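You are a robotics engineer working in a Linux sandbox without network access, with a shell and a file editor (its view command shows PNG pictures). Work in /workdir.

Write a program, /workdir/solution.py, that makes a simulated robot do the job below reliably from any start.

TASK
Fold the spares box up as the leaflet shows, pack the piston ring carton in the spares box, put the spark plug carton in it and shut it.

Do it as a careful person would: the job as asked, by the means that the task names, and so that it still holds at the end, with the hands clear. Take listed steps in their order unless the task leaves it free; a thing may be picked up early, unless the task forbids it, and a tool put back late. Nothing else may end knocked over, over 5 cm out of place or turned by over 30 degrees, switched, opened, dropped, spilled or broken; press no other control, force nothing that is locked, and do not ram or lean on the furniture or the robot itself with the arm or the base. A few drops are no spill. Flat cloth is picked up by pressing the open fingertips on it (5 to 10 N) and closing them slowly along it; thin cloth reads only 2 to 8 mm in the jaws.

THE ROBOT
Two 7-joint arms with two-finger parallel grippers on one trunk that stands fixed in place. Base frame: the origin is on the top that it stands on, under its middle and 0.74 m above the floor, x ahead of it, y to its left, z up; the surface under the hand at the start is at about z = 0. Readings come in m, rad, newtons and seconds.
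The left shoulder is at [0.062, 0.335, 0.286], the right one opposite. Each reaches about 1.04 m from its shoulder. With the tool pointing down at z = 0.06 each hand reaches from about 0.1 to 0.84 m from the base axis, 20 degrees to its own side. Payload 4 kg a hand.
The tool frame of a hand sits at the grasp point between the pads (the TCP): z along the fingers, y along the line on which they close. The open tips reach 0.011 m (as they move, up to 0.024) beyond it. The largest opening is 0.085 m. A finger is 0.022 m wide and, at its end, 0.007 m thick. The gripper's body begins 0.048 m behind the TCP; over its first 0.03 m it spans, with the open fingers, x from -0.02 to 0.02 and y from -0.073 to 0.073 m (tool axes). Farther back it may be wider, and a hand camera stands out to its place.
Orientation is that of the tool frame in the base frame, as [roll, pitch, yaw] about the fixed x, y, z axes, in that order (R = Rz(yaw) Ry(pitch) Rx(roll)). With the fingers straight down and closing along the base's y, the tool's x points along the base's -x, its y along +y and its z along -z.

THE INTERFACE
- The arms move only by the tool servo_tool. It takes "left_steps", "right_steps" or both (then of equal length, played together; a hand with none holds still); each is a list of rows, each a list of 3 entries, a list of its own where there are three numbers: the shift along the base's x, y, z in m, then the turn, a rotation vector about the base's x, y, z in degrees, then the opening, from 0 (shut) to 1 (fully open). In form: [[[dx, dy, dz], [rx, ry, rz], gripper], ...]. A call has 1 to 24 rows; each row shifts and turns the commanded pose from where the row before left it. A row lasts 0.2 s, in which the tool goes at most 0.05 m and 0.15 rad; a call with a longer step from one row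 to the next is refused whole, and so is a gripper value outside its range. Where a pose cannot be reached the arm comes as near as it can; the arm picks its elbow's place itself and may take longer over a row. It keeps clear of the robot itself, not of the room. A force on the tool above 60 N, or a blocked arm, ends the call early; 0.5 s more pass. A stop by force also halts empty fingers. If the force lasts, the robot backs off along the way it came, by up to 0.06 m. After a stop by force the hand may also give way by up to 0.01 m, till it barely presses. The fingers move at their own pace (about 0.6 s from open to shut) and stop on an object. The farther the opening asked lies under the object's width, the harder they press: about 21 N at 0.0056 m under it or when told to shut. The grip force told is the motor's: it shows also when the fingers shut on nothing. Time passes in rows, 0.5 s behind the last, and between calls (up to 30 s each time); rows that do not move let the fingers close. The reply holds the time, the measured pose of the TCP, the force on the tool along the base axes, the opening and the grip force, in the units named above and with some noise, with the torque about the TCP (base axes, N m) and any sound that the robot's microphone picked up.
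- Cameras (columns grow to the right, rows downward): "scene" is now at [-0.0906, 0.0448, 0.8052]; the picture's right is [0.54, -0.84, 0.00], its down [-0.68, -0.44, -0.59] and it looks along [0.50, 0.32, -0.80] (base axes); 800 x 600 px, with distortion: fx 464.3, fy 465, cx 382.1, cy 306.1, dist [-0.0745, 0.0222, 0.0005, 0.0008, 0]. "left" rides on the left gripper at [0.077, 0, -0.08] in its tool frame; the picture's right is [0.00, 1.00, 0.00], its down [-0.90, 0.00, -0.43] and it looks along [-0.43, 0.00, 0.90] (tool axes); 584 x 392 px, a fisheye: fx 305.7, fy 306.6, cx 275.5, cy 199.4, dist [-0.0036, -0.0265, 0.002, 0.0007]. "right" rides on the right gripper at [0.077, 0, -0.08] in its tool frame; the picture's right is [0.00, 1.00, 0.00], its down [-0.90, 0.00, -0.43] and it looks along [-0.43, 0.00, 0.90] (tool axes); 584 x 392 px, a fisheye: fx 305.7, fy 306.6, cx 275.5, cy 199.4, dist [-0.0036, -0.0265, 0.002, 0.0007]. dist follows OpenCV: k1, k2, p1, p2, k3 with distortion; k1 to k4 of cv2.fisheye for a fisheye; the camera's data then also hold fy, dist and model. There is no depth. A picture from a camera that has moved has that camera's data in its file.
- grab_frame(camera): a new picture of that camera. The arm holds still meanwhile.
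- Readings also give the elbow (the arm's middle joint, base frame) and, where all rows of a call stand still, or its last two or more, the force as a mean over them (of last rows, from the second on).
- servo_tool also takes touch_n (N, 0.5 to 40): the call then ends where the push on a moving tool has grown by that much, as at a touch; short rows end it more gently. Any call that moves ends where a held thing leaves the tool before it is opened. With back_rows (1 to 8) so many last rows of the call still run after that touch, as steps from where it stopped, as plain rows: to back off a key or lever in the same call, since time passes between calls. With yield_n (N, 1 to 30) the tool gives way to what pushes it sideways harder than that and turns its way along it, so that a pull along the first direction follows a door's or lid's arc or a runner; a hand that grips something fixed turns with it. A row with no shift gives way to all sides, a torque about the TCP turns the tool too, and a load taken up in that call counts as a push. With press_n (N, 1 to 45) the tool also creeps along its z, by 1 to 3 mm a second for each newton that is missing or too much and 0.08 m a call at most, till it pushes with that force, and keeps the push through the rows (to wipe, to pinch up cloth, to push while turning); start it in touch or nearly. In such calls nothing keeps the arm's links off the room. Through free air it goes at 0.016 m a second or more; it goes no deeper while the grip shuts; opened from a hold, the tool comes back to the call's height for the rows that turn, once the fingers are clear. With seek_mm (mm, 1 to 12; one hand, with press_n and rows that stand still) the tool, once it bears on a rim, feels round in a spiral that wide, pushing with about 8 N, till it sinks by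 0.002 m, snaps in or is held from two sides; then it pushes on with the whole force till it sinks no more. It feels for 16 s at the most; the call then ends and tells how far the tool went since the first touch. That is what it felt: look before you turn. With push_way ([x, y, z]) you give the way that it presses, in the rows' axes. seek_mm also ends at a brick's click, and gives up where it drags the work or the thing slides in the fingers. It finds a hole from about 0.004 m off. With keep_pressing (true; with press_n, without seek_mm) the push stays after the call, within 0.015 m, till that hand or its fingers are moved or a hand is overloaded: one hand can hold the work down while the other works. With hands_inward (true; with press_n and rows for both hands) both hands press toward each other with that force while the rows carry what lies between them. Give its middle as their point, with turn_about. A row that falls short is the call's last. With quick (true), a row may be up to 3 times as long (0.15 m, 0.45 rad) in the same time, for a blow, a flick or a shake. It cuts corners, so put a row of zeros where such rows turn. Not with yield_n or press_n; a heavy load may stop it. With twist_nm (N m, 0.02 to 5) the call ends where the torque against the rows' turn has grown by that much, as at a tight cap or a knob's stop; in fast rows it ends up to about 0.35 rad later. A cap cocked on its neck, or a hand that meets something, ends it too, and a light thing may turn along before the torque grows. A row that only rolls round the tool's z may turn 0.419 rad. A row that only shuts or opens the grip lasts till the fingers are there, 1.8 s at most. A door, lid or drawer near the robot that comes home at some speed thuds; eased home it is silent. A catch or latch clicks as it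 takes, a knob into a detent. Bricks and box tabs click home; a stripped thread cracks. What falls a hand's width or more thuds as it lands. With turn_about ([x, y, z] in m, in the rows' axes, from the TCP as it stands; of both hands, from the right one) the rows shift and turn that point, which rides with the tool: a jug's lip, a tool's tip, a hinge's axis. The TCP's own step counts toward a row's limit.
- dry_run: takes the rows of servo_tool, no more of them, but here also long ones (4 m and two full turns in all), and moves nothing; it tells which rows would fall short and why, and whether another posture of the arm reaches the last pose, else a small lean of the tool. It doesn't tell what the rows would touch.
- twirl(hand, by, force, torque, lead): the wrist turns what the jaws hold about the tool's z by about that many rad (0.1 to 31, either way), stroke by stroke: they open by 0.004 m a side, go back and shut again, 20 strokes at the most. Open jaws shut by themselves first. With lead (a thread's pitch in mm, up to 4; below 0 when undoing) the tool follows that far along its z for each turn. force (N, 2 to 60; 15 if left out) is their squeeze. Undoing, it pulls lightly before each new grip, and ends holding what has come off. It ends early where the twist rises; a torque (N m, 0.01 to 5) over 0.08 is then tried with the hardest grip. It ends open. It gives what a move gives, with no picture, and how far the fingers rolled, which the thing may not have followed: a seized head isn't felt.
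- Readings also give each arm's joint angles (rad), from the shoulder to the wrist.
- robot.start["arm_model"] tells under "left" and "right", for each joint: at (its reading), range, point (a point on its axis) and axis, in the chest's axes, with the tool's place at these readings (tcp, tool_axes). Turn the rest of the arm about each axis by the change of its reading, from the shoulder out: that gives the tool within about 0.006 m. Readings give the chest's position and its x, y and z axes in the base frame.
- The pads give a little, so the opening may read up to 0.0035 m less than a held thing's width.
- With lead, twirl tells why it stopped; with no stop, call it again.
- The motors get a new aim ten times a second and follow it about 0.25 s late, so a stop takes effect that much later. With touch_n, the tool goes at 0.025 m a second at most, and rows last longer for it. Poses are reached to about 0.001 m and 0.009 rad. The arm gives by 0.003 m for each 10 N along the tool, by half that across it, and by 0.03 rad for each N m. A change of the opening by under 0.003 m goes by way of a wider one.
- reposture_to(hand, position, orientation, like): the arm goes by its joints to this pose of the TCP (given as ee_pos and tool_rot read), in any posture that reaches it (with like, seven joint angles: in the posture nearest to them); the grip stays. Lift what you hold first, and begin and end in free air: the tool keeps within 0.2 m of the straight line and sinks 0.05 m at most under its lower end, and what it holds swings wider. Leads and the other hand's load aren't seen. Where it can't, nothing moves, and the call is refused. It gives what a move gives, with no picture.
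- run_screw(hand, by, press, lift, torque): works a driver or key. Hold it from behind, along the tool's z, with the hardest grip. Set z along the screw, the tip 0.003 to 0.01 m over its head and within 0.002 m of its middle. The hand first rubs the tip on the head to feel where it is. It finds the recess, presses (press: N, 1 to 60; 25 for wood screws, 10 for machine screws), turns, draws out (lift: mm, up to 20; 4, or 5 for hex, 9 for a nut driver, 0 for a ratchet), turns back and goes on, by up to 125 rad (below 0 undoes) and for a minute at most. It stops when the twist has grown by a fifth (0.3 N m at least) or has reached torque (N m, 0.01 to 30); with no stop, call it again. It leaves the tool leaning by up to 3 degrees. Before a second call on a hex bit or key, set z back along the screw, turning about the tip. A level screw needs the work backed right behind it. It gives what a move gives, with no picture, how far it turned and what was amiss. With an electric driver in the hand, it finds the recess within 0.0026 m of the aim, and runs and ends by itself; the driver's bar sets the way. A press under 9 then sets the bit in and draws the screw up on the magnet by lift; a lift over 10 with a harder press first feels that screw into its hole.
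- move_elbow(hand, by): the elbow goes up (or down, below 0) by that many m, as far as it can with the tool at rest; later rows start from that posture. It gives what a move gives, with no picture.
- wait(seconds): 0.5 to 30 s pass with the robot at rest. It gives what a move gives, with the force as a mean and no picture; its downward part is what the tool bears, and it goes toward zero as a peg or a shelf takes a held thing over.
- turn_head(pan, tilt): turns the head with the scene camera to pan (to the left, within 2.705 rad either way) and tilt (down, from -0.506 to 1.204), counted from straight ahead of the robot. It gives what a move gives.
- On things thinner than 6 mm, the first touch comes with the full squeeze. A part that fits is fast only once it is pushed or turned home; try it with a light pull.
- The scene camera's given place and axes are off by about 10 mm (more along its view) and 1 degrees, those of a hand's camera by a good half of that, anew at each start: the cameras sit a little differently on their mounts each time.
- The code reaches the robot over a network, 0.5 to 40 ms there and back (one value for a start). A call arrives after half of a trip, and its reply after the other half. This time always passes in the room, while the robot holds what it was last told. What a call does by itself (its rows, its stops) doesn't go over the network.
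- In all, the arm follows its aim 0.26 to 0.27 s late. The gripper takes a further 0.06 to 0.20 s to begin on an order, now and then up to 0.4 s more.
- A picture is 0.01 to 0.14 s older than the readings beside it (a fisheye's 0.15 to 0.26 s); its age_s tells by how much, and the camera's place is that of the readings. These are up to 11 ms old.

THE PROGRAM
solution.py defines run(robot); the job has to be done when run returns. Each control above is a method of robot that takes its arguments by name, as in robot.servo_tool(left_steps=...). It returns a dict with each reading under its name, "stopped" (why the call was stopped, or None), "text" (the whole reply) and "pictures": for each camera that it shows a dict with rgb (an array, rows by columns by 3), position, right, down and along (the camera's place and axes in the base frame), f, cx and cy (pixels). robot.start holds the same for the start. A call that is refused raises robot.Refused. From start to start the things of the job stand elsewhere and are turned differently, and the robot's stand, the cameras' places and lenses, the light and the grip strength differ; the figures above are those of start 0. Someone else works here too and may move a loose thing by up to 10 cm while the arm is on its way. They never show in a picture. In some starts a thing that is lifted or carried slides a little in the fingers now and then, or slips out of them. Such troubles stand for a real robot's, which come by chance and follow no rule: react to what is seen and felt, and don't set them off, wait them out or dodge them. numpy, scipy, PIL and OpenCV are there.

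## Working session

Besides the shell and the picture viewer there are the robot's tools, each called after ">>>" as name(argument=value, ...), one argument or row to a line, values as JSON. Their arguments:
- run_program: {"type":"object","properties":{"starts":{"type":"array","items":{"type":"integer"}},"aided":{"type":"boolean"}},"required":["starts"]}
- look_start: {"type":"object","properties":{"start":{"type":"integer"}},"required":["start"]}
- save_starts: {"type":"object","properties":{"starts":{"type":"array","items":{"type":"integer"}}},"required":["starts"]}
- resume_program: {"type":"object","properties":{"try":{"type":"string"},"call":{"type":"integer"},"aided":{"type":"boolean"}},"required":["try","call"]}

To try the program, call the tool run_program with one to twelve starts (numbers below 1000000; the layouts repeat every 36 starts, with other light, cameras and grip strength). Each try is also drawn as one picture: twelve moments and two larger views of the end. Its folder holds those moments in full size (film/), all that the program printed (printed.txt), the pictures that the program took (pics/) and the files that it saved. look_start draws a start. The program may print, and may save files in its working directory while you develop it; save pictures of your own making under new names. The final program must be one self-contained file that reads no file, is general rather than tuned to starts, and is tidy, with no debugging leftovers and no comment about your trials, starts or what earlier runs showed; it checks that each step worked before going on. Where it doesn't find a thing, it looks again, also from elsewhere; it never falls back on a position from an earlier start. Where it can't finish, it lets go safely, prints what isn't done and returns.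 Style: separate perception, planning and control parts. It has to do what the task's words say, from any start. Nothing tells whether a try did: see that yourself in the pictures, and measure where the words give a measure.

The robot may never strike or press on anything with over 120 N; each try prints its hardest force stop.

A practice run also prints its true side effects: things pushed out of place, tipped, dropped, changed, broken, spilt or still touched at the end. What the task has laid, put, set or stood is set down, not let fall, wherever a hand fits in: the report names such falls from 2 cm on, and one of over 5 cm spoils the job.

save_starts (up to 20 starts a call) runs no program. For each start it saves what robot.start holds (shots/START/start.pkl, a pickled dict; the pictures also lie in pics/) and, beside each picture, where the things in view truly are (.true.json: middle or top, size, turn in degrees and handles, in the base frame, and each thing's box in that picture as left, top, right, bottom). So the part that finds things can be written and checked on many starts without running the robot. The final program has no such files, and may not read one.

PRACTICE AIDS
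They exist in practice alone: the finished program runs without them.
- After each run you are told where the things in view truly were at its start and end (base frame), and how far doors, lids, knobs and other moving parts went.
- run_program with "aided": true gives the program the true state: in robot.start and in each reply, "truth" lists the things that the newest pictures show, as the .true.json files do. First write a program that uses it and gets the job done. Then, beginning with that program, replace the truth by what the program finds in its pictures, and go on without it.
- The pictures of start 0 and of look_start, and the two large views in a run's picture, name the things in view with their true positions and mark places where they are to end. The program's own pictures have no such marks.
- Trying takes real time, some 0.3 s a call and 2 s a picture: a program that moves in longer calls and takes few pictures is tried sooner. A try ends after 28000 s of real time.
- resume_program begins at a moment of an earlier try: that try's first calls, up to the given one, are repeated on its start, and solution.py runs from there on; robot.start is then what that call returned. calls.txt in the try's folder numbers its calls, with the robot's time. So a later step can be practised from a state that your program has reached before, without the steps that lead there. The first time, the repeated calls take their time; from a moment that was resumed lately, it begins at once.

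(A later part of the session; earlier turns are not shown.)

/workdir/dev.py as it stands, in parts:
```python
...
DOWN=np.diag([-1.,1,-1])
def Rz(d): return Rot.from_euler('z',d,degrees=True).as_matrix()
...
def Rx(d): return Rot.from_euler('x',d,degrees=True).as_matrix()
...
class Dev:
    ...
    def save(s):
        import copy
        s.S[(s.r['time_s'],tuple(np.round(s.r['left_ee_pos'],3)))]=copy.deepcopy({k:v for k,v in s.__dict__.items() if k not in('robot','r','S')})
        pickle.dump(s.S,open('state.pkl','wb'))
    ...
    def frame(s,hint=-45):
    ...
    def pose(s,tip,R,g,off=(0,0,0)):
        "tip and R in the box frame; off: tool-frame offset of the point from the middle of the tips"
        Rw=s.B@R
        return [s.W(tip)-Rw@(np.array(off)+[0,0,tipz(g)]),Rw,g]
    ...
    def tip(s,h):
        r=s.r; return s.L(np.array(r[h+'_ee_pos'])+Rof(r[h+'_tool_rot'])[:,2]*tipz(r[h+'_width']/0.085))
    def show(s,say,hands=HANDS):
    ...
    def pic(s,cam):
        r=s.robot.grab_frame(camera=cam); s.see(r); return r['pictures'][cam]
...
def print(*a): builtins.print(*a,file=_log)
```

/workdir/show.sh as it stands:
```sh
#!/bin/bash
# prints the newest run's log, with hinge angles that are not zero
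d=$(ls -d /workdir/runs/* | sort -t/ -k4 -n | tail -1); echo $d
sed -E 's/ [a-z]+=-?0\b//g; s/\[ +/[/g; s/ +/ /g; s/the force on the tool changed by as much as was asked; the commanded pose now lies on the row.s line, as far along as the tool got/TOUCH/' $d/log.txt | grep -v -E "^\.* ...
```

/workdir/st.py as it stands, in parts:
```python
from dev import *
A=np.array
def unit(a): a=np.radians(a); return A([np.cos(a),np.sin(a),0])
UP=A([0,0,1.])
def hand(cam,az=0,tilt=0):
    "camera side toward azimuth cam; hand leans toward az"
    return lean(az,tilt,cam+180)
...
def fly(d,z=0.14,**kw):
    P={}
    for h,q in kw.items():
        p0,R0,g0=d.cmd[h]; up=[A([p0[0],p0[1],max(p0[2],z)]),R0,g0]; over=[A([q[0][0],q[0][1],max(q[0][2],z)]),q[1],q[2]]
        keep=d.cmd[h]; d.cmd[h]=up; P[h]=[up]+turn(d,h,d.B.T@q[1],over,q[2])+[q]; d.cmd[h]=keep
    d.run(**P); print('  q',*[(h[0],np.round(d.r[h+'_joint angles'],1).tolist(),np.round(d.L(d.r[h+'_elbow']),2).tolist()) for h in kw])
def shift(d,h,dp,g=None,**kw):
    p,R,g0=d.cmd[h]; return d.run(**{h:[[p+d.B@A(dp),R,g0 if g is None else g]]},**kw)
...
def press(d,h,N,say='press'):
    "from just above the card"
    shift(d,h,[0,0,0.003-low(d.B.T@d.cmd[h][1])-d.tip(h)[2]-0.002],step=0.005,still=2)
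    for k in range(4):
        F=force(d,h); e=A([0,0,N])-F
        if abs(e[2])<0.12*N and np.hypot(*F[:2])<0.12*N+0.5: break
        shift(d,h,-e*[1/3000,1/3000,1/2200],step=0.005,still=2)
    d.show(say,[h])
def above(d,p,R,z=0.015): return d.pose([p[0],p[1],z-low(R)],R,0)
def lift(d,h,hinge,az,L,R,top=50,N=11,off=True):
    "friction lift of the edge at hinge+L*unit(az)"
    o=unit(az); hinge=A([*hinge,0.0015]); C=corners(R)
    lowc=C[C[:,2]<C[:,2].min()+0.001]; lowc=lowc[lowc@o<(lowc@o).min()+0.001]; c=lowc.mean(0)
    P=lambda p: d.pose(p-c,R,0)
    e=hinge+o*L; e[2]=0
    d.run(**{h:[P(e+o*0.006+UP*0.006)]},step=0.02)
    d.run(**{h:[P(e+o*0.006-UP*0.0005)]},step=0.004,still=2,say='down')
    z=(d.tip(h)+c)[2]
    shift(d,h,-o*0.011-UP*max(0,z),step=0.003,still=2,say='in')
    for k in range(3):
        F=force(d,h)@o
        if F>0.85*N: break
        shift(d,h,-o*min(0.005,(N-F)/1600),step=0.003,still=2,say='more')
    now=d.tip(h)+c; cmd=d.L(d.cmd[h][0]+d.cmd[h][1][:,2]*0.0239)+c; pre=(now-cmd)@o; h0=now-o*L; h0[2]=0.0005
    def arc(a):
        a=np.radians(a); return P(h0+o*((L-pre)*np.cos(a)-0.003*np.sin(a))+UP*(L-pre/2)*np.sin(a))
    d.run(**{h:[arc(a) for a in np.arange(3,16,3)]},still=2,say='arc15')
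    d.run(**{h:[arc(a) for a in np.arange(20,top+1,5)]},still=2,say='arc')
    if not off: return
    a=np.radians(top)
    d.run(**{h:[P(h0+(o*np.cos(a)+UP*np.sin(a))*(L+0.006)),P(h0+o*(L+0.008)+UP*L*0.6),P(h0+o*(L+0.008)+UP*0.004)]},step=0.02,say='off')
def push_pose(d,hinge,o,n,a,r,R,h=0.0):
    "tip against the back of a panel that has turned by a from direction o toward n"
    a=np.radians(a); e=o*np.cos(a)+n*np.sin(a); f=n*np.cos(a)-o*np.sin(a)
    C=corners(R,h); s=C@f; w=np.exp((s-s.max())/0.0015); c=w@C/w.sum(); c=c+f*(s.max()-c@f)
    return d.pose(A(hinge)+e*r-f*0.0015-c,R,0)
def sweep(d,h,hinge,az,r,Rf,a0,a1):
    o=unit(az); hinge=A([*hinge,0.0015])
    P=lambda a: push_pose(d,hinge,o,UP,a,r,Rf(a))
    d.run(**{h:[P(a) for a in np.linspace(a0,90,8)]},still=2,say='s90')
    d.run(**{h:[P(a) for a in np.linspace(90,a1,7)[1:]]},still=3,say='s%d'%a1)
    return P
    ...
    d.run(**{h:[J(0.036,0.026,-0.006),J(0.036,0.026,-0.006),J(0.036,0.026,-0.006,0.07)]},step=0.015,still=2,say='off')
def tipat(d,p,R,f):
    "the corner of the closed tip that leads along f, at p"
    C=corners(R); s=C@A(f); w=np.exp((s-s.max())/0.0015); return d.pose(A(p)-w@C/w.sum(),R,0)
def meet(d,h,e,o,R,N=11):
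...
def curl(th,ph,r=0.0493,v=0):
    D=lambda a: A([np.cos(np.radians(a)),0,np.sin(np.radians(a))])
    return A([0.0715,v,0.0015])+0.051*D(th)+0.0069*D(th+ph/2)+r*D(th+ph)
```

```bash
cd /workdir && cat > solution.py <<'E'
import sys; sys.path.insert(0,'/workdir')
from st import *
def run(robot):
    d=Dev(robot); d.frame(); v=-0.018
    RH=hand(170,170,12); RL=hand(0)
    fly(d,z=0.09,left=above(d,(-0.03,v),RH,0.02),right=d.pose([0.2,v,0.04],RL,0))
    press(d,'left',22)
    P,now,pre=meet(d,'right',(0.1787,v),unit(0),RL,10)
    Q=lambda th,ph: P(now+curl(th,ph)-curl(0,0)-A([np.interp(th,[0,7,25],[pre,pre,0.004]),0,0.0005]))
    d.run(right=[Q(t,2*t) for t in(1.5,3,4.5,6,8,10,12,14,16)],still=1,say='curl')
    d.run(right=[P(curl(10,20,v=v)+[0.012,0,0]),P(A([0.19,v,0.01]))],step=0.01,still=1,say='off')
    P,now,pre=meet(d,'right',(0.1787,v),unit(0),RL,8)
    Q=lambda th,ph: P(now+curl(th,ph)-curl(0,0)-A([np.interp(th,[0,7,25],[pre,pre,0.003]),0,min(0.005,th*0.001)]))
    for ths in((2,4,6,8,10,12,14),(17,20,23,26),(29,32,35)): d.run(right=[Q(t,min(2*t,30+t)) for t in ths],still=2,say='curl%d'%ths[-1])
    d.run(right=[P(curl(20,40,v=v)+[0.012,0,-0.008]),P(A([0.195,v,0.03]))],step=0.01,still=1,say='off')
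    R=hand(90,-90,8)
    T=lambda p,R=R: tipat(d,p,R,[-1,0,0])
    fly(d,z=0.03,right=T([0.195,v,0.02]))
    for th,ph in((20,40),(30,55),(40,62),(55,70),(70,78),(85,88)):
        a=np.radians(th+ph); p=curl(th,ph,0.036,v)+0.0015*A([np.sin(a),0,-np.cos(a)])
        if th+ph<90: p[0]=curl(th,ph)[0]
        d.run(right=[T(p-[0.002,0,0])],step=0.008,still=2,say='roll%d'%th)
    d.pic('scene')
E
```

```text
(no output)
```

>>> resume_program(
  try="017_start14",
  call=87,
  aided=true,
)

```text
start 14: the program ran to its end; ended at 214 s after 27 calls; force stops 0; side effects: spares box is still touched; spares box inner is still touched; picture: runs/020_start14/film.png
truly, at the start (base frame, m): spares box middle [0.421, 0.282, 0.002], turned 48.0 degrees; piston ring carton middle [0.58, 0.014, 0.009], turned 60.0 degrees; spares box inside top [0.42, 0.283, 0.003], turned 48.0 degrees; spark plug carton middle [0.673, 0.068, 0.011], turned 50.0 degrees; spares box right back ear middle [0.424, 0.43, 0.002], turned to 0.0 degrees (shut 90.0, open 0.0); spares box right side middle [0.496, 0.365, 0.002], turned to -0.0 degrees (shut 90.0, open 0.0); spares box back wall middle [0.349, 0.347, 0.002], turned to -0.0 degrees (shut 90.0, open 0.0); spares box right lid wing middle [0.346, 0.486, 0.002], turned to 0.0 degrees (shut 90.0, open 0.0); spares box right front ear middle [0.569, 0.3, 0.002], turned to -0.0 degrees (shut 90.0, open 0.0); bottle cap middle [0.587, -0.615, 0.194], turned 135.0 degrees; spares box lid middle [0.28, 0.408, 0.002], turned to 0.0 degrees (shut 90.0, open 0.0); spares box front wall middle [0.494, 0.217, 0.002], turned to -0.0 degrees (shut 90.0, open 0.0); spares box wall top middle [0.515, 0.197, 0.002], turned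 to -0.0 degrees (shut 90.0, open 0.0); spares box left back ear middle [0.274, 0.263, 0.002], turned to 0.0 degrees (shut 90.0, open 0.0); spares box left side middle [0.346, 0.198, 0.002], turned to -0.0 degrees (shut 90.0, open 0.0); spares box inner wall middle [0.536, 0.178, 0.002], turned to -0.0 degrees (shut 90.0, open 0.0)
truly, at the end (base frame, m): spares box middle [0.463, 0.293, 0.001], turned 45.0 degrees; piston ring carton middle [0.58, 0.014, 0.009], turned 60.0 degrees; spares box inside top [0.461, 0.294, 0.003], turned 45.0 degrees; spark plug carton middle [0.673, 0.068, 0.011], turned 50.0 degrees; spares box inner wall middle [0.501, 0.254, 0.064], turned to 9.4 degrees (shut 90.0, open 0.0); spares box wall top middle [0.519, 0.235, 0.053], turned to 72.9 degrees (shut 90.0, open 0.0); spares box left back ear middle [0.366, 0.293, 0.035], turned to 91.1 degrees (shut 90.0, open 0.0); spares box back wall middle [0.394, 0.362, 0.001], turned to 0.2 degrees (shut 90.0, open 0.0); spares box front wall middle [0.517, 0.237, 0.027], turned to 76.6 degrees (shut 90.0, open 0.0); spares box left front ear middle [0.455, 0.202, 0.035], turned to 108.1 degrees (shut 90.0, open 0.0); spares box left side middle [0.395, 0.226, 0.026], turned to 69.7 degrees (shut 90.0, open 0.0); spares box right back ear middle [0.465, 0.391, 0.036], turned to 88.8 degrees (shut 90.0, open 0.0); spares box right front ear middle [0.554, 0.302, 0.036], turned to 110.9 degrees (shut 90.0, open 0.0); spares box right side middle [0.532, 0.36, 0.025], turned to 66.6 degrees (shut 90.0, open 0.0); spares box lid middle [0.33, 0.427, 0.002], turned to -0.1 degrees (shut 90.0, open 0.0); spares box left lid wing middle [0.256, 0.358, 0.002], turned to 0.1 degrees (shut 90.0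, open 0.0)
truly, parts that move: spares box right back ear turns from 90 (shut) to 0 (open) degrees: 0 at the start, 0 to 88.8 on the way, 88.8 at the end; spares box right side turns from 90 (shut) to 0 (open) degrees: -0 at the start, -0 to 66.6 on the way, 66.6 at the end; spares box back wall turns from 90 (shut) to 0 (open) degrees: -0 at the start, -0 to 0.2 on the way, 0.2 at the end; spares box right lid wing turns from 90 (shut) to 0 (open) degrees: 0 at the start, 0 to 0 on the way, 0 at the end; spares box right front ear turns from 90 (shut) to 0 (open) degrees: -0 at the start, -0 to 110.9 on the way, 110.9 at the end; spares box lid turns from 90 (shut) to 0 (open) degrees: 0 at the start, -0.1 to 0 on the way, -0.1 at the end; spares box front wall turns from 90 (shut) to 0 (open) degrees: -0 at the start, -0 to 76.6 on the way, 76.6 at the end; spares box wall top turns from 90 (shut) to 0 (open) degrees: -0 at the start, -0 to 72.9 on the way, 72.9 at the end
```

```bash
cd /workdir && ./show.sh | cut -c1-220; d=$(ls -d runs/* | tail -1); tail -3 $d/calls.txt; ls $d/pics
```

```text
/workdir/runs/020_start14
resumed from /workdir/runs/017_start14/state.pkl
 q ('l', [0.3, 0.6, 0.5, 2.2, -1.1, 0.5, -1.0], [-0.11, -0.14, 0.63]) ('r', [0.9, 1.3, 0.7, 0.5, -0.6, 1.5, -1.3], [0.13, -0.32, 0.41])
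press t=173.3 l:tip[-31.6 -16.3 4.8] e[-0.6 2.9 7. ] F[-2.1 -1.3 21.9] w0 box[0. 0. 1.] y0 t0 | lbe=91 lfe=92 ls=68 rbe=89 rfe=90 rs=64 
down t=175.6 r:tip[195.1 -17.8 -0. ] e[-0.6 0.3 0.7] F[-0.1 -1. 2.2] w0 box[0. 0. 1.] y0 t0 | lbe=91 lfe=92 ls=68 rbe=89 rfe=90 rs=64 
in t=177.4 r:tip[189.1 -17.7 0.2] e[4.1 0.3 0.9] F[5.9 0.5 3. ] w0 box[0. 0. 1.] y0 t0 | lbe=91 lfe=92 ls=68 rbe=89 rfe=90 rs=64 
more t=178.5 r:tip[189. -17.8 0.2] e[6.6 0.2 0.9] F[7.4 0.1 2.9] w0 box[0. 0. 1.] y0 t0 | lbe=91 lfe=92 ls=68 rbe=89 rfe=90 rs=64 
more t=179.7 r:tip[189. -17.8 0.2] e[8.1 0.1 0.9] F[8.9 1.4 2.7] w0 box[0. 0. 1.] y0 t0 | lbe=91 lfe=92 ls=68 rbe=89 rfe=90 rs=64 
curl t=182.3 r:tip[168.2 -17.9 54.7] e[4.5 -0.2 0.7] F[5.5 1.1 1.5] w0 box[0. 0. 1.] y0 t0 | fw=13 iw=14 lbe=91 lfe=92 ls=68 rbe=89 rfe=90 rs=64 wt=25 
off t=184.4 r:tip[200.7 -18.3 9.8] e[-0.3 -0.2 -0.2] F[-0.5 0.4 -0.5] w0 box[0. 0. 1.] y0 t0 | iw=-1 lbe=91 lfe=91 ls=68 rbe=89 rfe=90 rs=64 wt=6 
down t=186.6 r:tip[195.7 -18.1 -0.1] e[0. -0.1 0.6] F[0.2 0.1 2.1] w0 box[0. 0. 1.] y0 t0 | iw=-1 lbe=91 lfe=91 ls=68 rbe=89 rfe=90 rs=64 wt=6 
in t=188.3 r:tip[188.9 -18.1 0.1] e[4.1 -0.1 0.8] F[4.9 0.5 2.1] w0 box[0. 0. 1.] y0 t0 | iw=-1 lbe=91 lfe=91 ls=68 rbe=89 rfe=90 rs=64 wt=6 
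more t=189.5 r:tip[188.9 -18.1 0.1] e[5.9 -0.1 0.8] F[6.8 1.1 1.9] w0 box[0. 0. 1.] y0 t0 | iw=-1 lbe=91 lfe=91 ls=68 rbe=89 rfe=90 rs=64 wt=6 
curl14 t=191.8 r:tip[173.5 -18.1 42.7] e[4.4 -0. -1. ] F[4.7 -0.3 1.2] w0 box[0. 0. 1.] y0 t0 | fw=11 iw=11 lbe=91 lfe=91 ls=68 rbe=89 rfe=90 rs=64 wt=23 
curl26 t=193.6 r:tip[141.1 -18.1 69.7] e[2.1 0. -1.4] F[2.9 -0.7 0.9] w0 box[0. 0. 1.] y0 t0 | fw=23 iw=14 lbe=91 lfe=91 ls=68 rbe=89 rfe=90 rs=64 wt=44 
curl35 t=195.2 r:tip[116.3 -18. 78.5] e[1.7 0.1 -0.8] F[3. 1.3 1. ] w0 box[0. 0. 1.] y0 t0 | fw=33 iw=13 lbe=91 lfe=91 ls=68 rbe=89 rfe=90 rs=64 wt=57 
off t=198.3 r:tip[206.8 -17.6 29.3] e[0.8 0.4 -0.7] F[-0.8 0.2 0. ] w0 box[0. 0. 1.] y0 t0 | fw=12 iw=1 lbe=91 lfe=91 ls=68 rbe=89 rfe=90 rs=64 wt=27 
 q ('r', [0.9, 1.1, 0.4, 0.9, -0.4, 1.1, 0.3], [0.13, -0.34, 0.47])
roll20 t=205.1 r:tip[158.3 -17.6 55.6] e[3.8 0.5 1.8] F[2.9 -0.4 2.4] w0 box[0. 0. 1.] y0 t0 | fw=14 iw=6 lbe=91 lfe=91 ls=68 rbe=89 rfe=90 rs=64 wt=45 
roll30 t=206.8 r:tip[130.9 -17.2 70.2] e[2.1 0.8 1.7] F[2.1 0. 2.2] w0 box[0. 0. 1.] y0 t0 | fw=24 iw=10 lbe=91 lfe=91 ls=68 rbe=89 rfe=90 rs=64 wt=58 
roll40 t=208.4 r:tip[113.8 -17.8 76.2] e[1.9 0.3 -0.1] F[2. 0.7 0.8] w0 box[0. 0. 1.] y0 t0 | fw=32 iw=10 lbe=91 lfe=91 ls=68 rbe=89 rfe=90 rs=64 wt=63 
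roll55 t=210.2 r:tip[87.7 -17.9 80.8] e[1.3 0.2 0.3] F[1.7 0.3 0.6] w0 box[0. 0. 1.] y0 t0 | fw=48 iw=10 lbe=91 lfe=91 ls=68 rbe=89 rfe=90 rs=64 wt=66 
roll70 t=211.9 r:tip[62.9 -18. 76.8] e[0.9 0. 0.5] F[1.3 1.1 1.8] w0 box[0. 0. 1.] y0 t0 | fw=63 iw=10 lbe=91 lfe=91 ls=68 rbe=89 rfe=90 rs=64 wt=72 
roll85 t=213.7 r:tip[45.4 -16.8 70.6] e[4.7 1.2 7.1] F[6.3 -2.5 9.6] w0 box[-0. 1. 1.] y0 t0 | fw=77 iw=9 lbe=91 lfe=108 ls=70 rbe=89 rfe=111 rs=67 wt=73 
112 211.9 s servo_tool
113 213.7 s servo_tool
114 213.7 s grab_frame
145_scene.json
145_scene.png
```

```bash
cd /workdir && cp solution.py exp_front.py && cat > solution.py <<'E'
import sys; sys.path.insert(0,'/workdir')
from st import *
def run(robot):
    d=Dev(robot); d.frame()
    P=lambda a: push_pose(d,A([0,-0.0865,0.0015]),unit(-90),UP,a,0.042,hand(0,-90,np.interp(a,[60,120],[0,12])))
    def cycle(top,hold,say):
        d.run(right=[P(a) for a in(80,100,120,135,top)],still=1,say=say)
        if hold: d.r=robot.wait(seconds=hold); d.show('held',['right'])
        d.run(right=[P(a) for a in(135,120,100,80,60)],say='back')
    cycle(140,0,'a'); cycle(140,0,'b'); cycle(140,5,'c'); cycle(140,25,'d')
    cycle(156,0,'e'); cycle(156,10,'f'); cycle(165,0,'g'); cycle(172,0,'h')
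E
```

```text
(no output)
```

>>> resume_program(
  try="013_start14",
  call=42,
  aided=true,
)

```text
start 14: the program ran to its end; ended at 156 s after 19 calls; force stops 0; side effects: spares box is still touched; picture: runs/021_start14/film.png
truly, at the start (base frame, m): spares box middle [0.421, 0.282, 0.002], turned 48.0 degrees; piston ring carton middle [0.58, 0.014, 0.009], turned 60.0 degrees; spares box inside top [0.42, 0.283, 0.003], turned 48.0 degrees; spark plug carton middle [0.673, 0.068, 0.011], turned 50.0 degrees; spares box right back ear middle [0.424, 0.43, 0.002], turned to 0.0 degrees (shut 90.0, open 0.0); spares box right side middle [0.496, 0.365, 0.002], turned to -0.0 degrees (shut 90.0, open 0.0); spares box back wall middle [0.349, 0.347, 0.002], turned to -0.0 degrees (shut 90.0, open 0.0); spares box right lid wing middle [0.346, 0.486, 0.002], turned to 0.0 degrees (shut 90.0, open 0.0); spares box right front ear middle [0.569, 0.3, 0.002], turned to -0.0 degrees (shut 90.0, open 0.0); bottle cap middle [0.587, -0.615, 0.194], turned 135.0 degrees; spares box lid middle [0.28, 0.408, 0.002], turned to 0.0 degrees (shut 90.0, open 0.0); spares box front wall middle [0.494, 0.217, 0.002], turned to -0.0 degrees (shut 90.0, open 0.0); spares box wall top middle [0.515, 0.197, 0.002], turned to -0.0 degrees (shut 90.0, open 0.0); spares box left back ear middle [0.274, 0.263, 0.002], turned to 0.0 degrees (shut 90.0, open 0.0); spares box left side middle [0.346, 0.198, 0.002], turned to -0.0 degrees (shut 90.0, open 0.0); spares box inner wall middle [0.536, 0.178, 0.002], turned to -0.0 degrees (shut 90.0, open 0.0)
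truly, at the end (base frame, m): spares box middle [0.469, 0.299, 0.002], turned 45.0 degrees; piston ring carton middle [0.58, 0.014, 0.009], turned 60.0 degrees; spares box inside top [0.467, 0.3, 0.003], turned 45.0 degrees; spark plug carton middle [0.673, 0.068, 0.011], turned 50.0 degrees; spares box left side middle [0.408, 0.238, 0.027], turned to 90.7 degrees (shut 90.0, open 0.0); spares box right side middle [0.536, 0.366, 0.025], turned to 69.1 degrees (shut 90.0, open 0.0); spares box left front ear middle [0.462, 0.161, 0.027], turned to -32.4 degrees (shut 90.0, open 0.0); spares box left back ear middle [0.332, 0.293, 0.027], turned to -32.3 degrees (shut 90.0, open 0.0); spares box front wall middle [0.537, 0.23, 0.002], turned to 0.7 degrees (shut 90.0, open 0.0); spares box back wall middle [0.4, 0.368, 0.002], turned to 0.3 degrees (shut 90.0, open 0.0); spares box right back ear middle [0.468, 0.435, 0.025], turned to -1.1 degrees (shut 90.0, open 0.0); spares box right front ear middle [0.606, 0.298, 0.025], turned to -1.1 degrees (shut 90.0, open 0.0); spares box wall top middle [0.558, 0.209, 0.002], turned to -0.1 degrees (shut 90.0, open 0.0); spares box inner wall middle [0.578, 0.189, 0.003], turned to -0.1 degrees (shut 90.0, open 0.0); spares box lid middle [0.335, 0.433, 0.002], turned to -0.4 degrees (shut 90.0, open 0.0); spares box left lid wing middle [0.261, 0.364, 0.002], turned to 0.1 degrees (shut 90.0, open 0.0)
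truly, parts that move: spares box right back ear turns from 90 (shut) to 0 (open) degrees: 0 at the start, -1.3 to 0 on the way, -1.1 at the end; spares box right side turns from 90 (shut) to 0 (open) degrees: -0 at the start, -0 to 69.6 on the way, 69.1 at the end; spares box back wall turns from 90 (shut) to 0 (open) degrees: -0 at the start, -0 to 0.3 on the way, 0.3 at the end; spares box right lid wing turns from 90 (shut) to 0 (open) degrees: 0 at the start, 0 to 0 on the way, 0 at the end; spares box right front ear turns from 90 (shut) to 0 (open) degrees: -0 at the start, -1.3 to -0 on the way, -1.1 at the end; spares box lid turns from 90 (shut) to 0 (open) degrees: 0 at the start, -0.4 to 0 on the way, -0.4 at the end; spares box front wall turns from 90 (shut) to 0 (open) degrees: -0 at the start, -0 to 0.7 on the way, 0.7 at the end; spares box wall top turns from 90 (shut) to 0 (open) degrees: -0 at the start, -0.1 to -0 on the way, -0.1 at the end
```

```bash
cd /workdir && ./show.sh | cut -c1-220
```

```text
/workdir/runs/021_start14
resumed from /workdir/runs/013_start14/state.pkl
a t=89.1 r:tip[-0.9 -62.9 29.5] e[-0.9 -0.9 1.2] F[-0.9 -4.5 2.2] w0 box[0. 0. 2.] y0 t0 | lbe=-2 lfe=-2 ls=135 rbe=-1 rfe=-1 rs=70 
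back t=90.8 r:tip[-0.7 -115.9 37.6] e[-0.7 -0.2 0.5] F[-0.4 -0.5 0.6] w0 box[0. 0. 2.] y0 t0 | lbe=-1 lfe=-1 ls=72 rbe=-1 rfe=-1 rs=70 
b t=92.5 r:tip[-1.2 -62.9 29.2] e[-1.2 -0.8 0.9] F[-1. -4.8 1.5] w0 box[0. 0. 2.] y0 t0 | lbe=-2 lfe=-2 ls=136 rbe=-1 rfe=-1 rs=70 
back t=94.1 r:tip[-1. -114.8 37.1] e[-1. 1. -0.] F[-0.9 -0.1 0.5] w0 box[0. 0. 2.] y0 t0 | lbe=-1 lfe=-1 ls=74 rbe=-1 rfe=-1 rs=70 
c t=95.9 r:tip[-0.6 -62.6 29.6] e[-0.6 -0.6 1.3] F[1.1 -3. 2. ] w0 box[0. 0. 2.] y0 t0 | lbe=-2 lfe=-2 ls=135 rbe=-1 rfe=-1 rs=70 
held t=101.4 r:tip[-0.6 -62.6 29.6] e[-0.6 -0.6 1.3] F[0.1 -3.2 2.2] w0 box[0. 0. 2.] y0 t0 | lbe=-2 lfe=-2 ls=135 rbe=-1 rfe=-1 rs=70 
back t=103.0 r:tip[0.2 -116.8 37.6] e[0.1 -1. 0.5] F[-1.1 -0.3 0.1] w0 box[0. 0. 2.] y0 t0 | lbe=-1 lfe=-1 ls=80 rbe=-1 rfe=-1 rs=70 
d t=104.7 r:tip[-0.6 -63. 28.9] e[-0.5 -1. 0.6] F[0.3 -3.4 2.2] w0 box[0. 0. 2.] y0 t0 | lbe=-2 lfe=-2 ls=136 rbe=-1 rfe=-1 rs=70 
held t=130.2 r:tip[-0.5 -62.8 29. ] e[-0.4 -0.8 0.7] F[0. -3.4 2.2] w0 box[0. 0. 2.] y0 t0 | lbe=-2 lfe=-2 ls=136 rbe=-1 rfe=-1 rs=70 
back t=131.9 r:tip[-0.3 -115.1 37.1] e[-0.4 0.6 -0. ] F[-0.4 0.1 0.2] w0 box[0. 0. 2.] y0 t0 | lbe=-1 lfe=-1 ls=81 rbe=-1 rfe=-1 rs=70 
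e t=133.7 r:tip[-1.4 -58.1 24.1] e[-1.4 -4. 4.9] F[-0.4 -12.1 9.8] w0 box[0. 0. 1.] y0 t0 | lbe=-18 lfe=-18 ls=144 rbe=-1 rfe=-1 rs=70 
back t=135.2 r:tip[0.8 -115.6 37.3] e[0.8 0. 0.2] F[0.1 1.6 -1.4] w0 box[0. 0. 2.] y0 t0 | lbe=-6 lfe=-6 ls=82 rbe=-1 rfe=-1 rs=70 
f t=137.0 r:tip[-0.1 -57.7 23.2] e[-0.2 -3.4 4. ] F[2. -11.9 9.5] w0 box[0. 0. 1.] y0 t0 | lbe=-23 lfe=-23 ls=146 rbe=-1 rfe=-1 rs=70 
held t=147.5 r:tip[-0.5 -55.7 21.1] e[-0.6 -1.5 1.9] F[1. -9.3 6.8] w0 box[0. 0. 1.] y0 t0 | lbe=-41 lfe=-41 ls=150 rbe=-1 rfe=-1 rs=70 
back t=149.2 r:tip[0.2 -115.8 37.2] e[0.2 0. 0.1] F[-0.1 -0.1 -1. ] w0 box[0. 0. 2.] y0 t0 | lbe=-19 lfe=-19 ls=89 rbe=-1 rfe=-1 rs=70 
g t=151.0 r:tip[-1.3 -51. 20. ] e[-1.3 -2.9 6.3] F[1.3 -11.5 12. ] w0 box[-0. 4. 1.] y0 t0 | lbe=-46 lfe=-46 ls=152 rbe=-1 rfe=-1 rs=69 
back t=152.6 r:tip[0.6 -116.1 37.9] e[0.6 -0.4 0.8] F[1.3 0.4 0.2] w0 box[-0. 4. 2.] y0 t0 | lbe=-23 lfe=-23 ls=90 rbe=-1 rfe=-1 rs=69 
h t=154.3 r:tip[-1.4 -46.2 16.4] e[-1.3 -3.1 6.8] F[0.1 -10.6 12.2] w0 box[-0. 8. 1.] y0 t0 | fw=1 lbe=-64 lfe=-64 ls=158 rbe=-1 rfe=-1 rs=69 
back t=155.9 r:tip[-0.4 -116.2 37.1] e[-0.4 -0.5 -0. ] F[-0.5 0.2 0.8] w0 box[-0. 8. 2.] y0 t0 | fw=1 lbe=-32 lfe=-32 ls=91 rbe=-1 rfe=-1 rs=69 
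```

```bash
cd /workdir && python3 - <<'E'
s=open('st.py').read()
a=s.index('def lift(');b=s.index('def push_pose'); s=s[:a]+s[b:]
a=s.index('def sweep(');b=s.index('def tipat'); s=s[:a]+s[b:]
s+='''def hold(d,t,hands=()): d.r=d.robot.wait(seconds=t); d.save(); d.show('held',hands)
def fold(d,h,hinge,az,L,R,top,Rf,r=0.042,N=11,secs=8):
    o=unit(az); H=A([*hinge,0.0015])
    P,now,pre=meet(d,h,H+o*L,o,R,N); h0=now-o*L; h0[2]=0
    def arc(a):
        a=np.radians(a); return P(h0+o*((L-pre)*np.cos(a)-0.002*np.sin(a))+UP*(L-pre/2)*np.sin(a))
    d.run(**{h:[arc(a) for a in(3,6,9,12,15,20,25,30,35,40)]},still=1,say='arc')
    d.run(**{h:[P(h0+o*(L*0.77+0.008)+UP*L*0.62),P(h0+o*(L+0.008)+UP*L*0.4),P(h0+o*(L+0.008)+UP*0.004)]},step=0.02,say='off')
    S=lambda a: push_pose(d,H,o,UP,a,r,Rf(a))
    d.run(**{h:[S(a) for a in np.r_[np.linspace(12,90,8),np.linspace(90,top,7)[1:]]]},still=1,say='over')
    hold(d,secs,[h])
    d.run(**{h:[S(a) for a in np.linspace(top,60,6)[1:]]},say='back')
def ear(d,h,s,f,cam,pitch=0,gap=0.014):
    "s side sign, f front sign"
    Q=Rx(-s*5); O=A([0,0.0865*s,0.0015])
    J=lambda u,a,b,w=0.014,tilt=5: d.pose(O+Q@[f*u,-s*(a+b)/2,w],Rx(-s*tilt)@hand(cam,0,pitch),min(1,abs(b-a)/0.085))
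    fly(d,z=0.09,**{h:J(0.118,-0.04,-0.04,0.07,18)})
    d.run(**{h:[J(0.118,-0.028,-0.028,0.011,18)]},step=0.02)
    d.run(**{h:[J(0.118,0.007,0.007,0.008,18)]},step=0.01,still=1,say='e25')
    d.run(**{h:[J(0.116,0.022,0.022,0.008,18),J(0.105,0.028,0.028,0.010,12)]},step=0.01,still=1,say='e55')
    d.run(**{h:[J(0.105,0.027,-0.012)]},still=3)
    d.run(**{h:[J(0.085,0.030,-0.010),J(0.06,0.032,-0.006),J(0.036,0.028,-0.002)]},step=0.01,still=1,say='e130')
    d.run(**{h:[J(0.036,0.028+(gap-0.029)*k,-0.002+0.001*k) for k in(0.25,0.5,0.75,1)]},still=3,say='pinch')
    d.run(**{h:[J(0.036,0.026,-0.002),J(0.036,0.026,-0.002),J(0.036,0.026,-0.002,0.07)]},step=0.015,still=2,say='off')
def sides(d):
    RH=hand(90,-80,22); RL=hand(90)
    fly(d,right=above(d,(0,-0.03),RH,0.03),left=d.pose([0,0.155,0.06],RL,0))
    press(d,'right',24)
    fold(d,'left',(0,0.0865),90,0.051,RL,146,lambda a:RL)
    shift(d,'right',[0,0,0.03]); d.frame()
    R=hand(180,90,5); J=lambda g,z=0.022: d.pose([0,0.0865+z*0.087,z],R,g)
    fly(d,z=0.09,left=J(0.4,0.075),right=d.pose([0.15,-0.1,0.15],hand(45,-90,10),0))
    d.run(left=[J(0.4)],step=0.02); d.run(left=[J(0)],still=2,say='grip')
    d.c=Rz(-45)@[0.12,0.525,0]; d.yaw=-45; d.B=Rz(-45)
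    d.run(left=[J(0)],step=0.01,rstep=0.04,still=2,say='moved')
    d.run(left=[J(0.4),J(0.4),J(0.4),J(0.4,0.075)],say='up'); d.frame()
    RH=hand(90,90,12); RL=hand(0)
    fly(d,left=above(d,(0,0.02),RH,0.03),right=d.pose([0,-0.155,0.06],RL,0))
    press(d,'left',26)
    fold(d,'right',(0,-0.0865),-90,0.051,RL,146,lambda a:hand(0,-90,np.interp(a,[60,120],[0,12])))
def ears(d):
    shift(d,'right',[0,-0.01,0.03]); d.frame()
    ear(d,'right',-1,-1,0,8); ear(d,'right',-1,1,0)
    shift(d,'left',[0,0,0.03]); d.frame()
    RH=hand(0,-85,10)
    fly(d,z=0.10,left=d.pose([0,0.15,0.08],hand(180,90,18),0),right=d.pose([0.0,-0.03,0.08],RH,0))
    fly(d,z=0.05,right=above(d,(0,-0.01),RH,0.02))
    press(d,'right',12)
    for f in(-1,1): ear(d,'left',1,f,180)
    shift(d,'right',[0,0,0.03]); d.frame()
def front(d):
    v=-0.018; RH=hand(170,170,10); RL=hand(0)
    fly(d,z=0.12,left=d.pose([-0.05,0.0,0.12],RH,0),right=d.pose([0.19,v,0.08],hand(0,-90,10),0))
    fly(d,z=0.06,left=above(d,(-0.03,v),RH,0.02),right=d.pose([0.2,v,0.04],RL,0))
    press(d,'left',22)
    P,now,pre=meet(d,'right',(0.1787,v),unit(0),RL,10)
    Q=lambda th,ph: P(now+curl(th,ph)-curl(0,0)-A([np.interp(th,[0,7,25],[pre,pre,0.004]),0,0.0005]))
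    d.run(right=[Q(t,2*t) for t in(1.5,3,4.5,6,8,10,12,14,16)],still=1,say='curl')
    d.run(right=[P(curl(10,20,v=v)+[0.012,0,0]),P(A([0.19,v,0.01]))],step=0.01,still=1,say='off')
    P,now,pre=meet(d,'right',(0.1787,v),unit(0),RL,8)
    Q=lambda th,ph: P(now+curl(th,ph)-curl(0,0)-A([np.interp(th,[0,7,25],[pre,pre,0.003]),0,min(0.005,th*0.001)]))
    d.run(right=[Q(t,min(2*t,30+t)) for t in(2,4,6,8,10,12,14,17,20,23,26,29,32,35)],still=2,say='curl')
    d.run(right=[P(curl(20,40,v=v)+[0.012,0,-0.008]),P(A([0.195,v,0.03]))],step=0.01,still=1,say='off')
    R=hand(90,-90,8)
    T=lambda p,R=R: tipat(d,p,R,[-1,0,0])
    fly(d,z=0.03,right=T([0.195,v,0.02]))
    def Q(th,ph):
        a=np.radians(th+ph); p=curl(th,ph,0.036,v)+0.0015*A([np.sin(a),0,-np.cos(a)])
        if th+ph<90: p[0]=curl(th,ph)[0]
        return T(p-[0.002,0,0])
    d.run(right=[Q(*q) for q in((20,40),(30,55),(40,62),(55,70),(70,72))],step=0.008,still=2,say='roll')
    for q in((80,74),(88,76),(90,88)): d.run(right=[Q(*q)],step=0.008,still=2,say='roll')
'''
s=s.replace("d.run(**P); print('  q'","d.run(**P)\n    if VERB: print('  q'").replace("A=np.array\n","A=np.array; VERB=0\n")
s=s.replace("step=0.004,still=2,say='down')","step=0.004,still=2)").replace("step=0.003,still=2,say='in')","step=0.003,still=2)").replace("step=0.003,still=2,say='more')","step=0.003,still=2)")
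s=s.replace("    now=d.tip(h)+c; cmd=d.L","    d.show('met',[h]); now=d.tip(h)+c; cmd=d.L")
open('st.py','w').write(s)
E
cat > solution.py <<'E'
import sys; sys.path.insert(0,'/workdir')
from st import *
def run(robot):
    d=Dev(robot); d.frame()
    fly(d,left=d.pose([-0.05,0.16,0.15],hand(90),0))
    p,R,g=d.cmd['right']; fly(d,right=[p+[0,0,0.06],Rz(-90)@DOWN,0])
    fly(d,right=d.pose([0.35,-0.15,0.3],hand(90),0))
    fly(d,right=d.pose([0.25,-0.05,0.2],hand(90,-90,20),0))
    sides(d); ears(d); front(d)
    d.pic('scene')
E
```

```text
(no output)
```

>>> run_program(
  starts=[14],
  aided=true,
)

```text
start 14: the program crashed; ended at 173 s after 81 calls; force stops 0; side effects: none; picture: runs/022_start14/film.png
truly, at the start (base frame, m): spares box middle [0.421, 0.282, 0.002], turned 48.0 degrees; piston ring carton middle [0.58, 0.014, 0.009], turned 60.0 degrees; spares box inside top [0.42, 0.283, 0.003], turned 48.0 degrees; spark plug carton middle [0.673, 0.068, 0.011], turned 50.0 degrees; spares box right back ear middle [0.424, 0.43, 0.002], turned to 0.0 degrees (shut 90.0, open 0.0); spares box right side middle [0.496, 0.365, 0.002], turned to -0.0 degrees (shut 90.0, open 0.0); spares box back wall middle [0.349, 0.347, 0.002], turned to -0.0 degrees (shut 90.0, open 0.0); spares box right lid wing middle [0.346, 0.486, 0.002], turned to 0.0 degrees (shut 90.0, open 0.0); spares box right front ear middle [0.569, 0.3, 0.002], turned to -0.0 degrees (shut 90.0, open 0.0); bottle cap middle [0.587, -0.615, 0.194], turned 135.0 degrees; spares box lid middle [0.28, 0.408, 0.002], turned to 0.0 degrees (shut 90.0, open 0.0); spares box front wall middle [0.494, 0.217, 0.002], turned to -0.0 degrees (shut 90.0, open 0.0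); spares box wall top middle [0.515, 0.197, 0.002], turned to -0.0 degrees (shut 90.0, open 0.0); spares box left back ear middle [0.274, 0.263, 0.002], turned to 0.0 degrees (shut 90.0, open 0.0); spares box left side middle [0.346, 0.198, 0.002], turned to -0.0 degrees (shut 90.0, open 0.0); spares box inner wall middle [0.536, 0.178, 0.002], turned to -0.0 degrees (shut 90.0, open 0.0)
truly, at the end (base frame, m): spares box middle [0.459, 0.29, 0.002], turned 45.0 degrees; piston ring carton middle [0.58, 0.014, 0.009], turned 60.0 degrees; spares box inside top [0.458, 0.291, 0.003], turned 45.0 degrees; spark plug carton middle [0.673, 0.068, 0.011], turned 50.0 degrees; spares box left front ear middle [0.464, 0.197, 0.031], turned to 87.5 degrees (shut 90.0, open 0.0); spares box right front ear middle [0.55, 0.284, 0.03], turned to 88.9 degrees (shut 90.0, open 0.0); spares box left side middle [0.395, 0.226, 0.027], turned to 80.9 degrees (shut 90.0, open 0.0); spares box right side middle [0.522, 0.353, 0.027], turned to 83.7 degrees (shut 90.0, open 0.0); spares box front wall middle [0.527, 0.221, 0.002], turned to 0.0 degrees (shut 90.0, open 0.0); spares box wall top middle [0.548, 0.2, 0.002], turned to -0.0 degrees (shut 90.0, open 0.0); spares box left back ear middle [0.366, 0.295, 0.031], turned to 88.7 degrees (shut 90.0, open 0.0); spares box inner wall middle [0.568, 0.18, 0.002], turned to -0.0 degrees (shut 90.0, open 0.0); spares box right back ear middle [0.453, 0.382, 0.03], turned to 88.4 degrees (shut 90.0, open 0.0); spares box back wall middle [0.39, 0.359, 0.002], turned to 0.0 degrees (shut 90.0, open 0.0); spares box lid middle [0.325, 0.424, 0.002], turned to -0.0 degrees (shut 90.0, open 0.0); spares box left lid wing middle [0.251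, 0.355, 0.002], turned to 0.0 degrees (shut 90.0, open 0.0)
truly, parts that move: spares box right back ear turns from 90 (shut) to 0 (open) degrees: 0 at the start, -13.8 to 166.3 on the way, 88.4 at the end; spares box right side turns from 90 (shut) to 0 (open) degrees: -0 at the start, -0 to 141.3 on the way, 83.7 at the end; spares box back wall turns from 90 (shut) to 0 (open) degrees: -0 at the start, -0.2 to 0.2 on the way, 0 at the end; spares box right lid wing turns from 90 (shut) to 0 (open) degrees: 0 at the start, 0 to 0 on the way, 0 at the end; spares box right front ear turns from 90 (shut) to 0 (open) degrees: -0 at the start, -13.8 to 167.3 on the way, 88.9 at the end; spares box lid turns from 90 (shut) to 0 (open) degrees: 0 at the start, -0.2 to 0.1 on the way, -0 at the end; spares box front wall turns from 90 (shut) to 0 (open) degrees: -0 at the start, -0 to 0.1 on the way, 0 at the end; spares box wall top turns from 90 (shut) to 0 (open) degrees: -0 at the start, -0 to -0 on the way, -0 at the end
Traceback (most recent call last):
  File "solution.py", line 9, in run
    sides(d); ears(d); front(d)
                       ~~~~~^^^
  File "/workdir/st.py", line 115, in front
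    fly(d,z=0.12,left=d.pose([-0.05,0.0,0.12],RH,0),right=d.pose([0.19,v,0.08],hand(0,-90,10),0))
    ~~~^^^^^^^^^^^^^^^^^^^^^^^^^^^^^^^^^^^^^^^^^^^^^^^^^^^^^^^^^^^^^^^^^^^^^^^^^^^^^^^^^^^^^^^^^^
  File "/workdir/st.py", line 25, in fly
    d.run(**P)
    ~~~~~^^^^^
  File "/workdir/dev.py", line 75, in run
    s.show('STOPPED '+say,paths); s.save(); raise Stop()
                                            ^^^^^^^^^^^^
dev.Stop
```

```bash
cd /workdir && ./show.sh | cut -c1-200 | sed -E 's/ e\[[^]]*\]//; s/ t=[0-9.]+//'; d=$(ls -d runs/* | tail -1); tail -3 $d/calls.txt
```

```text
/workdir/runs/022_start14
press r:tip[-0.7 -28.2 6.6] F[0.5 -1.9 21.3] w0 box[-0. 0. 2.] y0 t0 | 
met l:tip[-1.1 149. 0.1] F[-0.6 12.5 0.6] w0 box[-0. 0. 2.] y0 t0 | 
arc l:tip[-1.4 137.9 32.3] F[-0.6 10.6 3.5] w0 box[-0. 0. 2.] y0 t0 | rs=39 
off l:tip[-1.7 158.2 3.1] F[0.6 0.4 0.2] w0 box[-0. 0. 2.] y0 t0 | rs=14 
over l:tip[-0.3 66.9 29.1] F[-0.6 5.2 6.9] w0 box[-0. 0. 2.] y0 t0 | rbe=-9 rfe=-9 rs=140 
held l:tip[-0.3 66.2 28.1] F[-0.6 4. 6.4] w0 box[-0. 0. 2.] y0 t0 | rbe=-14 rfe=-14 rs=141 
back l:tip[-0.6 120.7 36. ] F[-0.7 0.8 0.2] w0 box[-0. 0. 2.] y0 t0 | rs=83 
grip l:tip[-0.9 89.5 21.5] F[0.3 -0.4 0.2] w3 box[-0. 1. 2.] y0 t0 | rs=85 
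moved l:tip[-1.3 88.7 21.7] F[0.1 -0.1 -0.2] w3 box[-0. 0. 2.] y0 t0 | rs=85 
up l:tip[-1.4 93.2 73.9] F[-0. 0.4 -0.1] w34 box[-0. 0. 2.] y0 t0 | rs=83 
press l:tip[-0.6 19.6 4.6] F[-2.7 -2.1 24.1] w0 box[-0. -0. 2.] y0 t0 | rs=83 
met r:tip[-0.2 -142.3 0.1] F[0.8 -11.2 6.8] w0 box[-0. -0. 2.] y0 t0 | rs=83 
arc r:tip[-0.1 -130.8 30.2] F[0.4 -12.2 3.8] w0 box[-0. 1. 1.] y0 t0 | ls=37 rs=83 
off r:tip[0.6 -150. 4. ] F[-0.1 0.1 0.8] w0 box[-0. 1. 2.] y0 t0 | ls=13 rs=83 
over r:tip[0.2 -59.1 27.3] F[-0.1 -2.9 5. ] w0 box[1. 5. 1.] y0 t0 | lbe=-3 lfe=-3 ls=136 rs=83 
held r:tip[0.2 -58.9 27. ] F[0.5 -2.6 4.9] w0 box[1. 5. 1.] y0 t0 | lbe=-4 lfe=-4 ls=137 rs=83 
back r:tip[0.3 -114.9 38.1] F[0.2 0.1 -0.4] w0 box[1. 5. 2.] y0 t0 | lbe=-1 lfe=-1 ls=81 rs=83 
e25 r:tip[-117.7 -80.8 10.5] F[-0.7 -0.7 -0.1] w0 box[1. 0. 2.] y0 t0 | lbe=24 lfe=-1 ls=83 rs=83 
e55 r:tip[-104.3 -59.7 14.3] F[-0.4 0.4 0.6] w0 box[1. 0. 2.] y0 t0 | lbe=56 lfe=-1 ls=88 rs=83 
e130 r:tip[-35.7 -74.3 16.6] F[-0.1 -0.3 1.2] w30 box[1. 0. 2.] y0 t0 | lbe=150 lfe=-1 ls=84 rs=83 
pinch r:tip[-35.9 -81.3 15.8] F[-0.2 -1.4 -0. ] w14 box[1. 0. 2.] y0 t0 | lbe=167 lfe=-1 ls=86 rs=83 
off r:tip[-35. -80.9 72.2] F[0. -0.3 0.4] w28 box[1. 0. 2.] y0 t0 | lbe=89 lfe=-1 ls=81 rs=83 
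e25 r:tip[118.9 -81. 10.3] F[0. -1.1 0.2] w0 box[1. 0. 2.] y0 t0 | lbe=89 lfe=22 ls=84 rs=83 
e55 r:tip[106.1 -59.6 13.9] F[0.8 1. 0.1] w0 box[1. 0. 2.] y0 t0 | lbe=89 lfe=54 ls=83 rs=83 
e130 r:tip[37.1 -75.2 16.6] F[-1.3 0.2 0. ] w31 box[1. 0. 2.] y0 t0 | lbe=89 lfe=148 ls=83 rs=83 
pinch r:tip[36.9 -82.2 15.7] F[0.7 -0.2 0. ] w14 box[1. 0. 2.] y0 t0 | lbe=89 lfe=166 ls=85 rs=83 
off r:tip[37. -81.1 71.6] F[-0. -0.1 0.2] w28 box[1. 0. 2.] y0 t0 | lbe=89 lfe=88 ls=81 rs=83 
press r:tip[0.2 -11.1 3. ] F[-0. -1.1 10.7] w0 box[-0. -0. 2.] y0 t0 | lbe=89 lfe=88 ls=81 rs=83 
e25 l:tip[-118.5 78.5 9.9] F[-0.7 1.1 -0.4] w0 box[-0. -0. 2.] y0 t0 | lbe=89 lfe=88 ls=81 rbe=25 rs=86 
e55 l:tip[-104.9 59. 14.2] F[-0.6 1.1 -1. ] w0 box[-0. -0. 2.] y0 t0 | lbe=89 lfe=88 ls=81 rbe=55 rs=84 
e130 l:tip[-36.5 74.6 15.9] F[0.4 0.4 -0.8] w30 box[-0. -0. 2.] y0 t0 | lbe=89 lfe=88 ls=81 rbe=147 rs=84 
pinch l:tip[-36.4 81.9 15.4] F[-0.1 1. 0.1] w14 box[-0. -0. 2.] y0 t0 | lbe=89 lfe=88 ls=81 rbe=166 rs=87 
off l:tip[-35.8 79.4 71.8] F[-0.6 0.2 -0. ] w28 box[-0. -0. 2.] y0 t0 | lbe=89 lfe=88 ls=81 rbe=88 rs=84 
e25 l:tip[118.4 80.3 9.9] F[-0. 0.7 -0.2] w0 box[-0. -0. 2.] y0 t0 | lbe=89 lfe=88 ls=81 rbe=88 rfe=21 rs=88 
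e55 l:tip[105.3 59.4 14. ] F[0.4 1.1 -0.1] w0 box[-0. -0. 2.] y0 t0 | lbe=89 lfe=88 ls=81 rbe=88 rfe=54 rs=86 
e130 l:tip[35.8 74.1 15.4] F[0.6 0.1 -0.6] w30 box[-0. -0. 2.] y0 t0 | lbe=89 lfe=88 ls=81 rbe=88 rfe=148 rs=84 
pinch l:tip[35.8 81.4 15.1] F[0. 1.4 -0.4] w14 box[-0. -0. 2.] y0 t0 | lbe=89 lfe=88 ls=81 rbe=88 rfe=167 rs=88 
off l:tip[35.8 80.6 71.2] F[-0.4 0. 0.2] w28 box[-0. -0. 2.] y0 t0 | lbe=89 lfe=88 ls=81 rbe=88 rfe=89 rs=84 
STOPPED l:tip[75.9 68.1 119.8] F[2.5 0.9 0.6] w0 r:tip[50.6 -21.8 107.9] e[0. 0. 0.] F[2.8 0.1 1.5] w0 box[0. 0. 2.] y0 t0 | lbe=89 lfe=88 ls=81 rbe=88 rfe=89 rs=84 stops so far: 1
79 169.7 s servo_tool
80 170.6 s servo_tool
81 172.7 s servo_tool
```

```bash
cd /workdir && tail -1 runs/022_start14/log.txt | cut -c150-700; cat runs/022_start14/printed.txt | tail -5 | cut -c1-400; ls runs/022_start14/film | tail -4
```

```text
bw=0 fw=0 iw=-0 lbe=89 lfe=88 llw=0 ls=81 ll=-0 rbe=88 rfe=89 rs=84 wt=-0 stops so far: 1 stopped in row 8 (left hand): the arm was blocked (hand on the other arm); the commanded pose is now the measured one
    ~~~~~^^^^^
  File "/workdir/dev.py", line 75, in run
    s.show('STOPPED '+say,paths); s.save(); raise Stop()
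                                            ^^^^^^^^^^^^
dev.Stop
08_123s.png
09_140s.png
10_157s.png
11_173s.png
```

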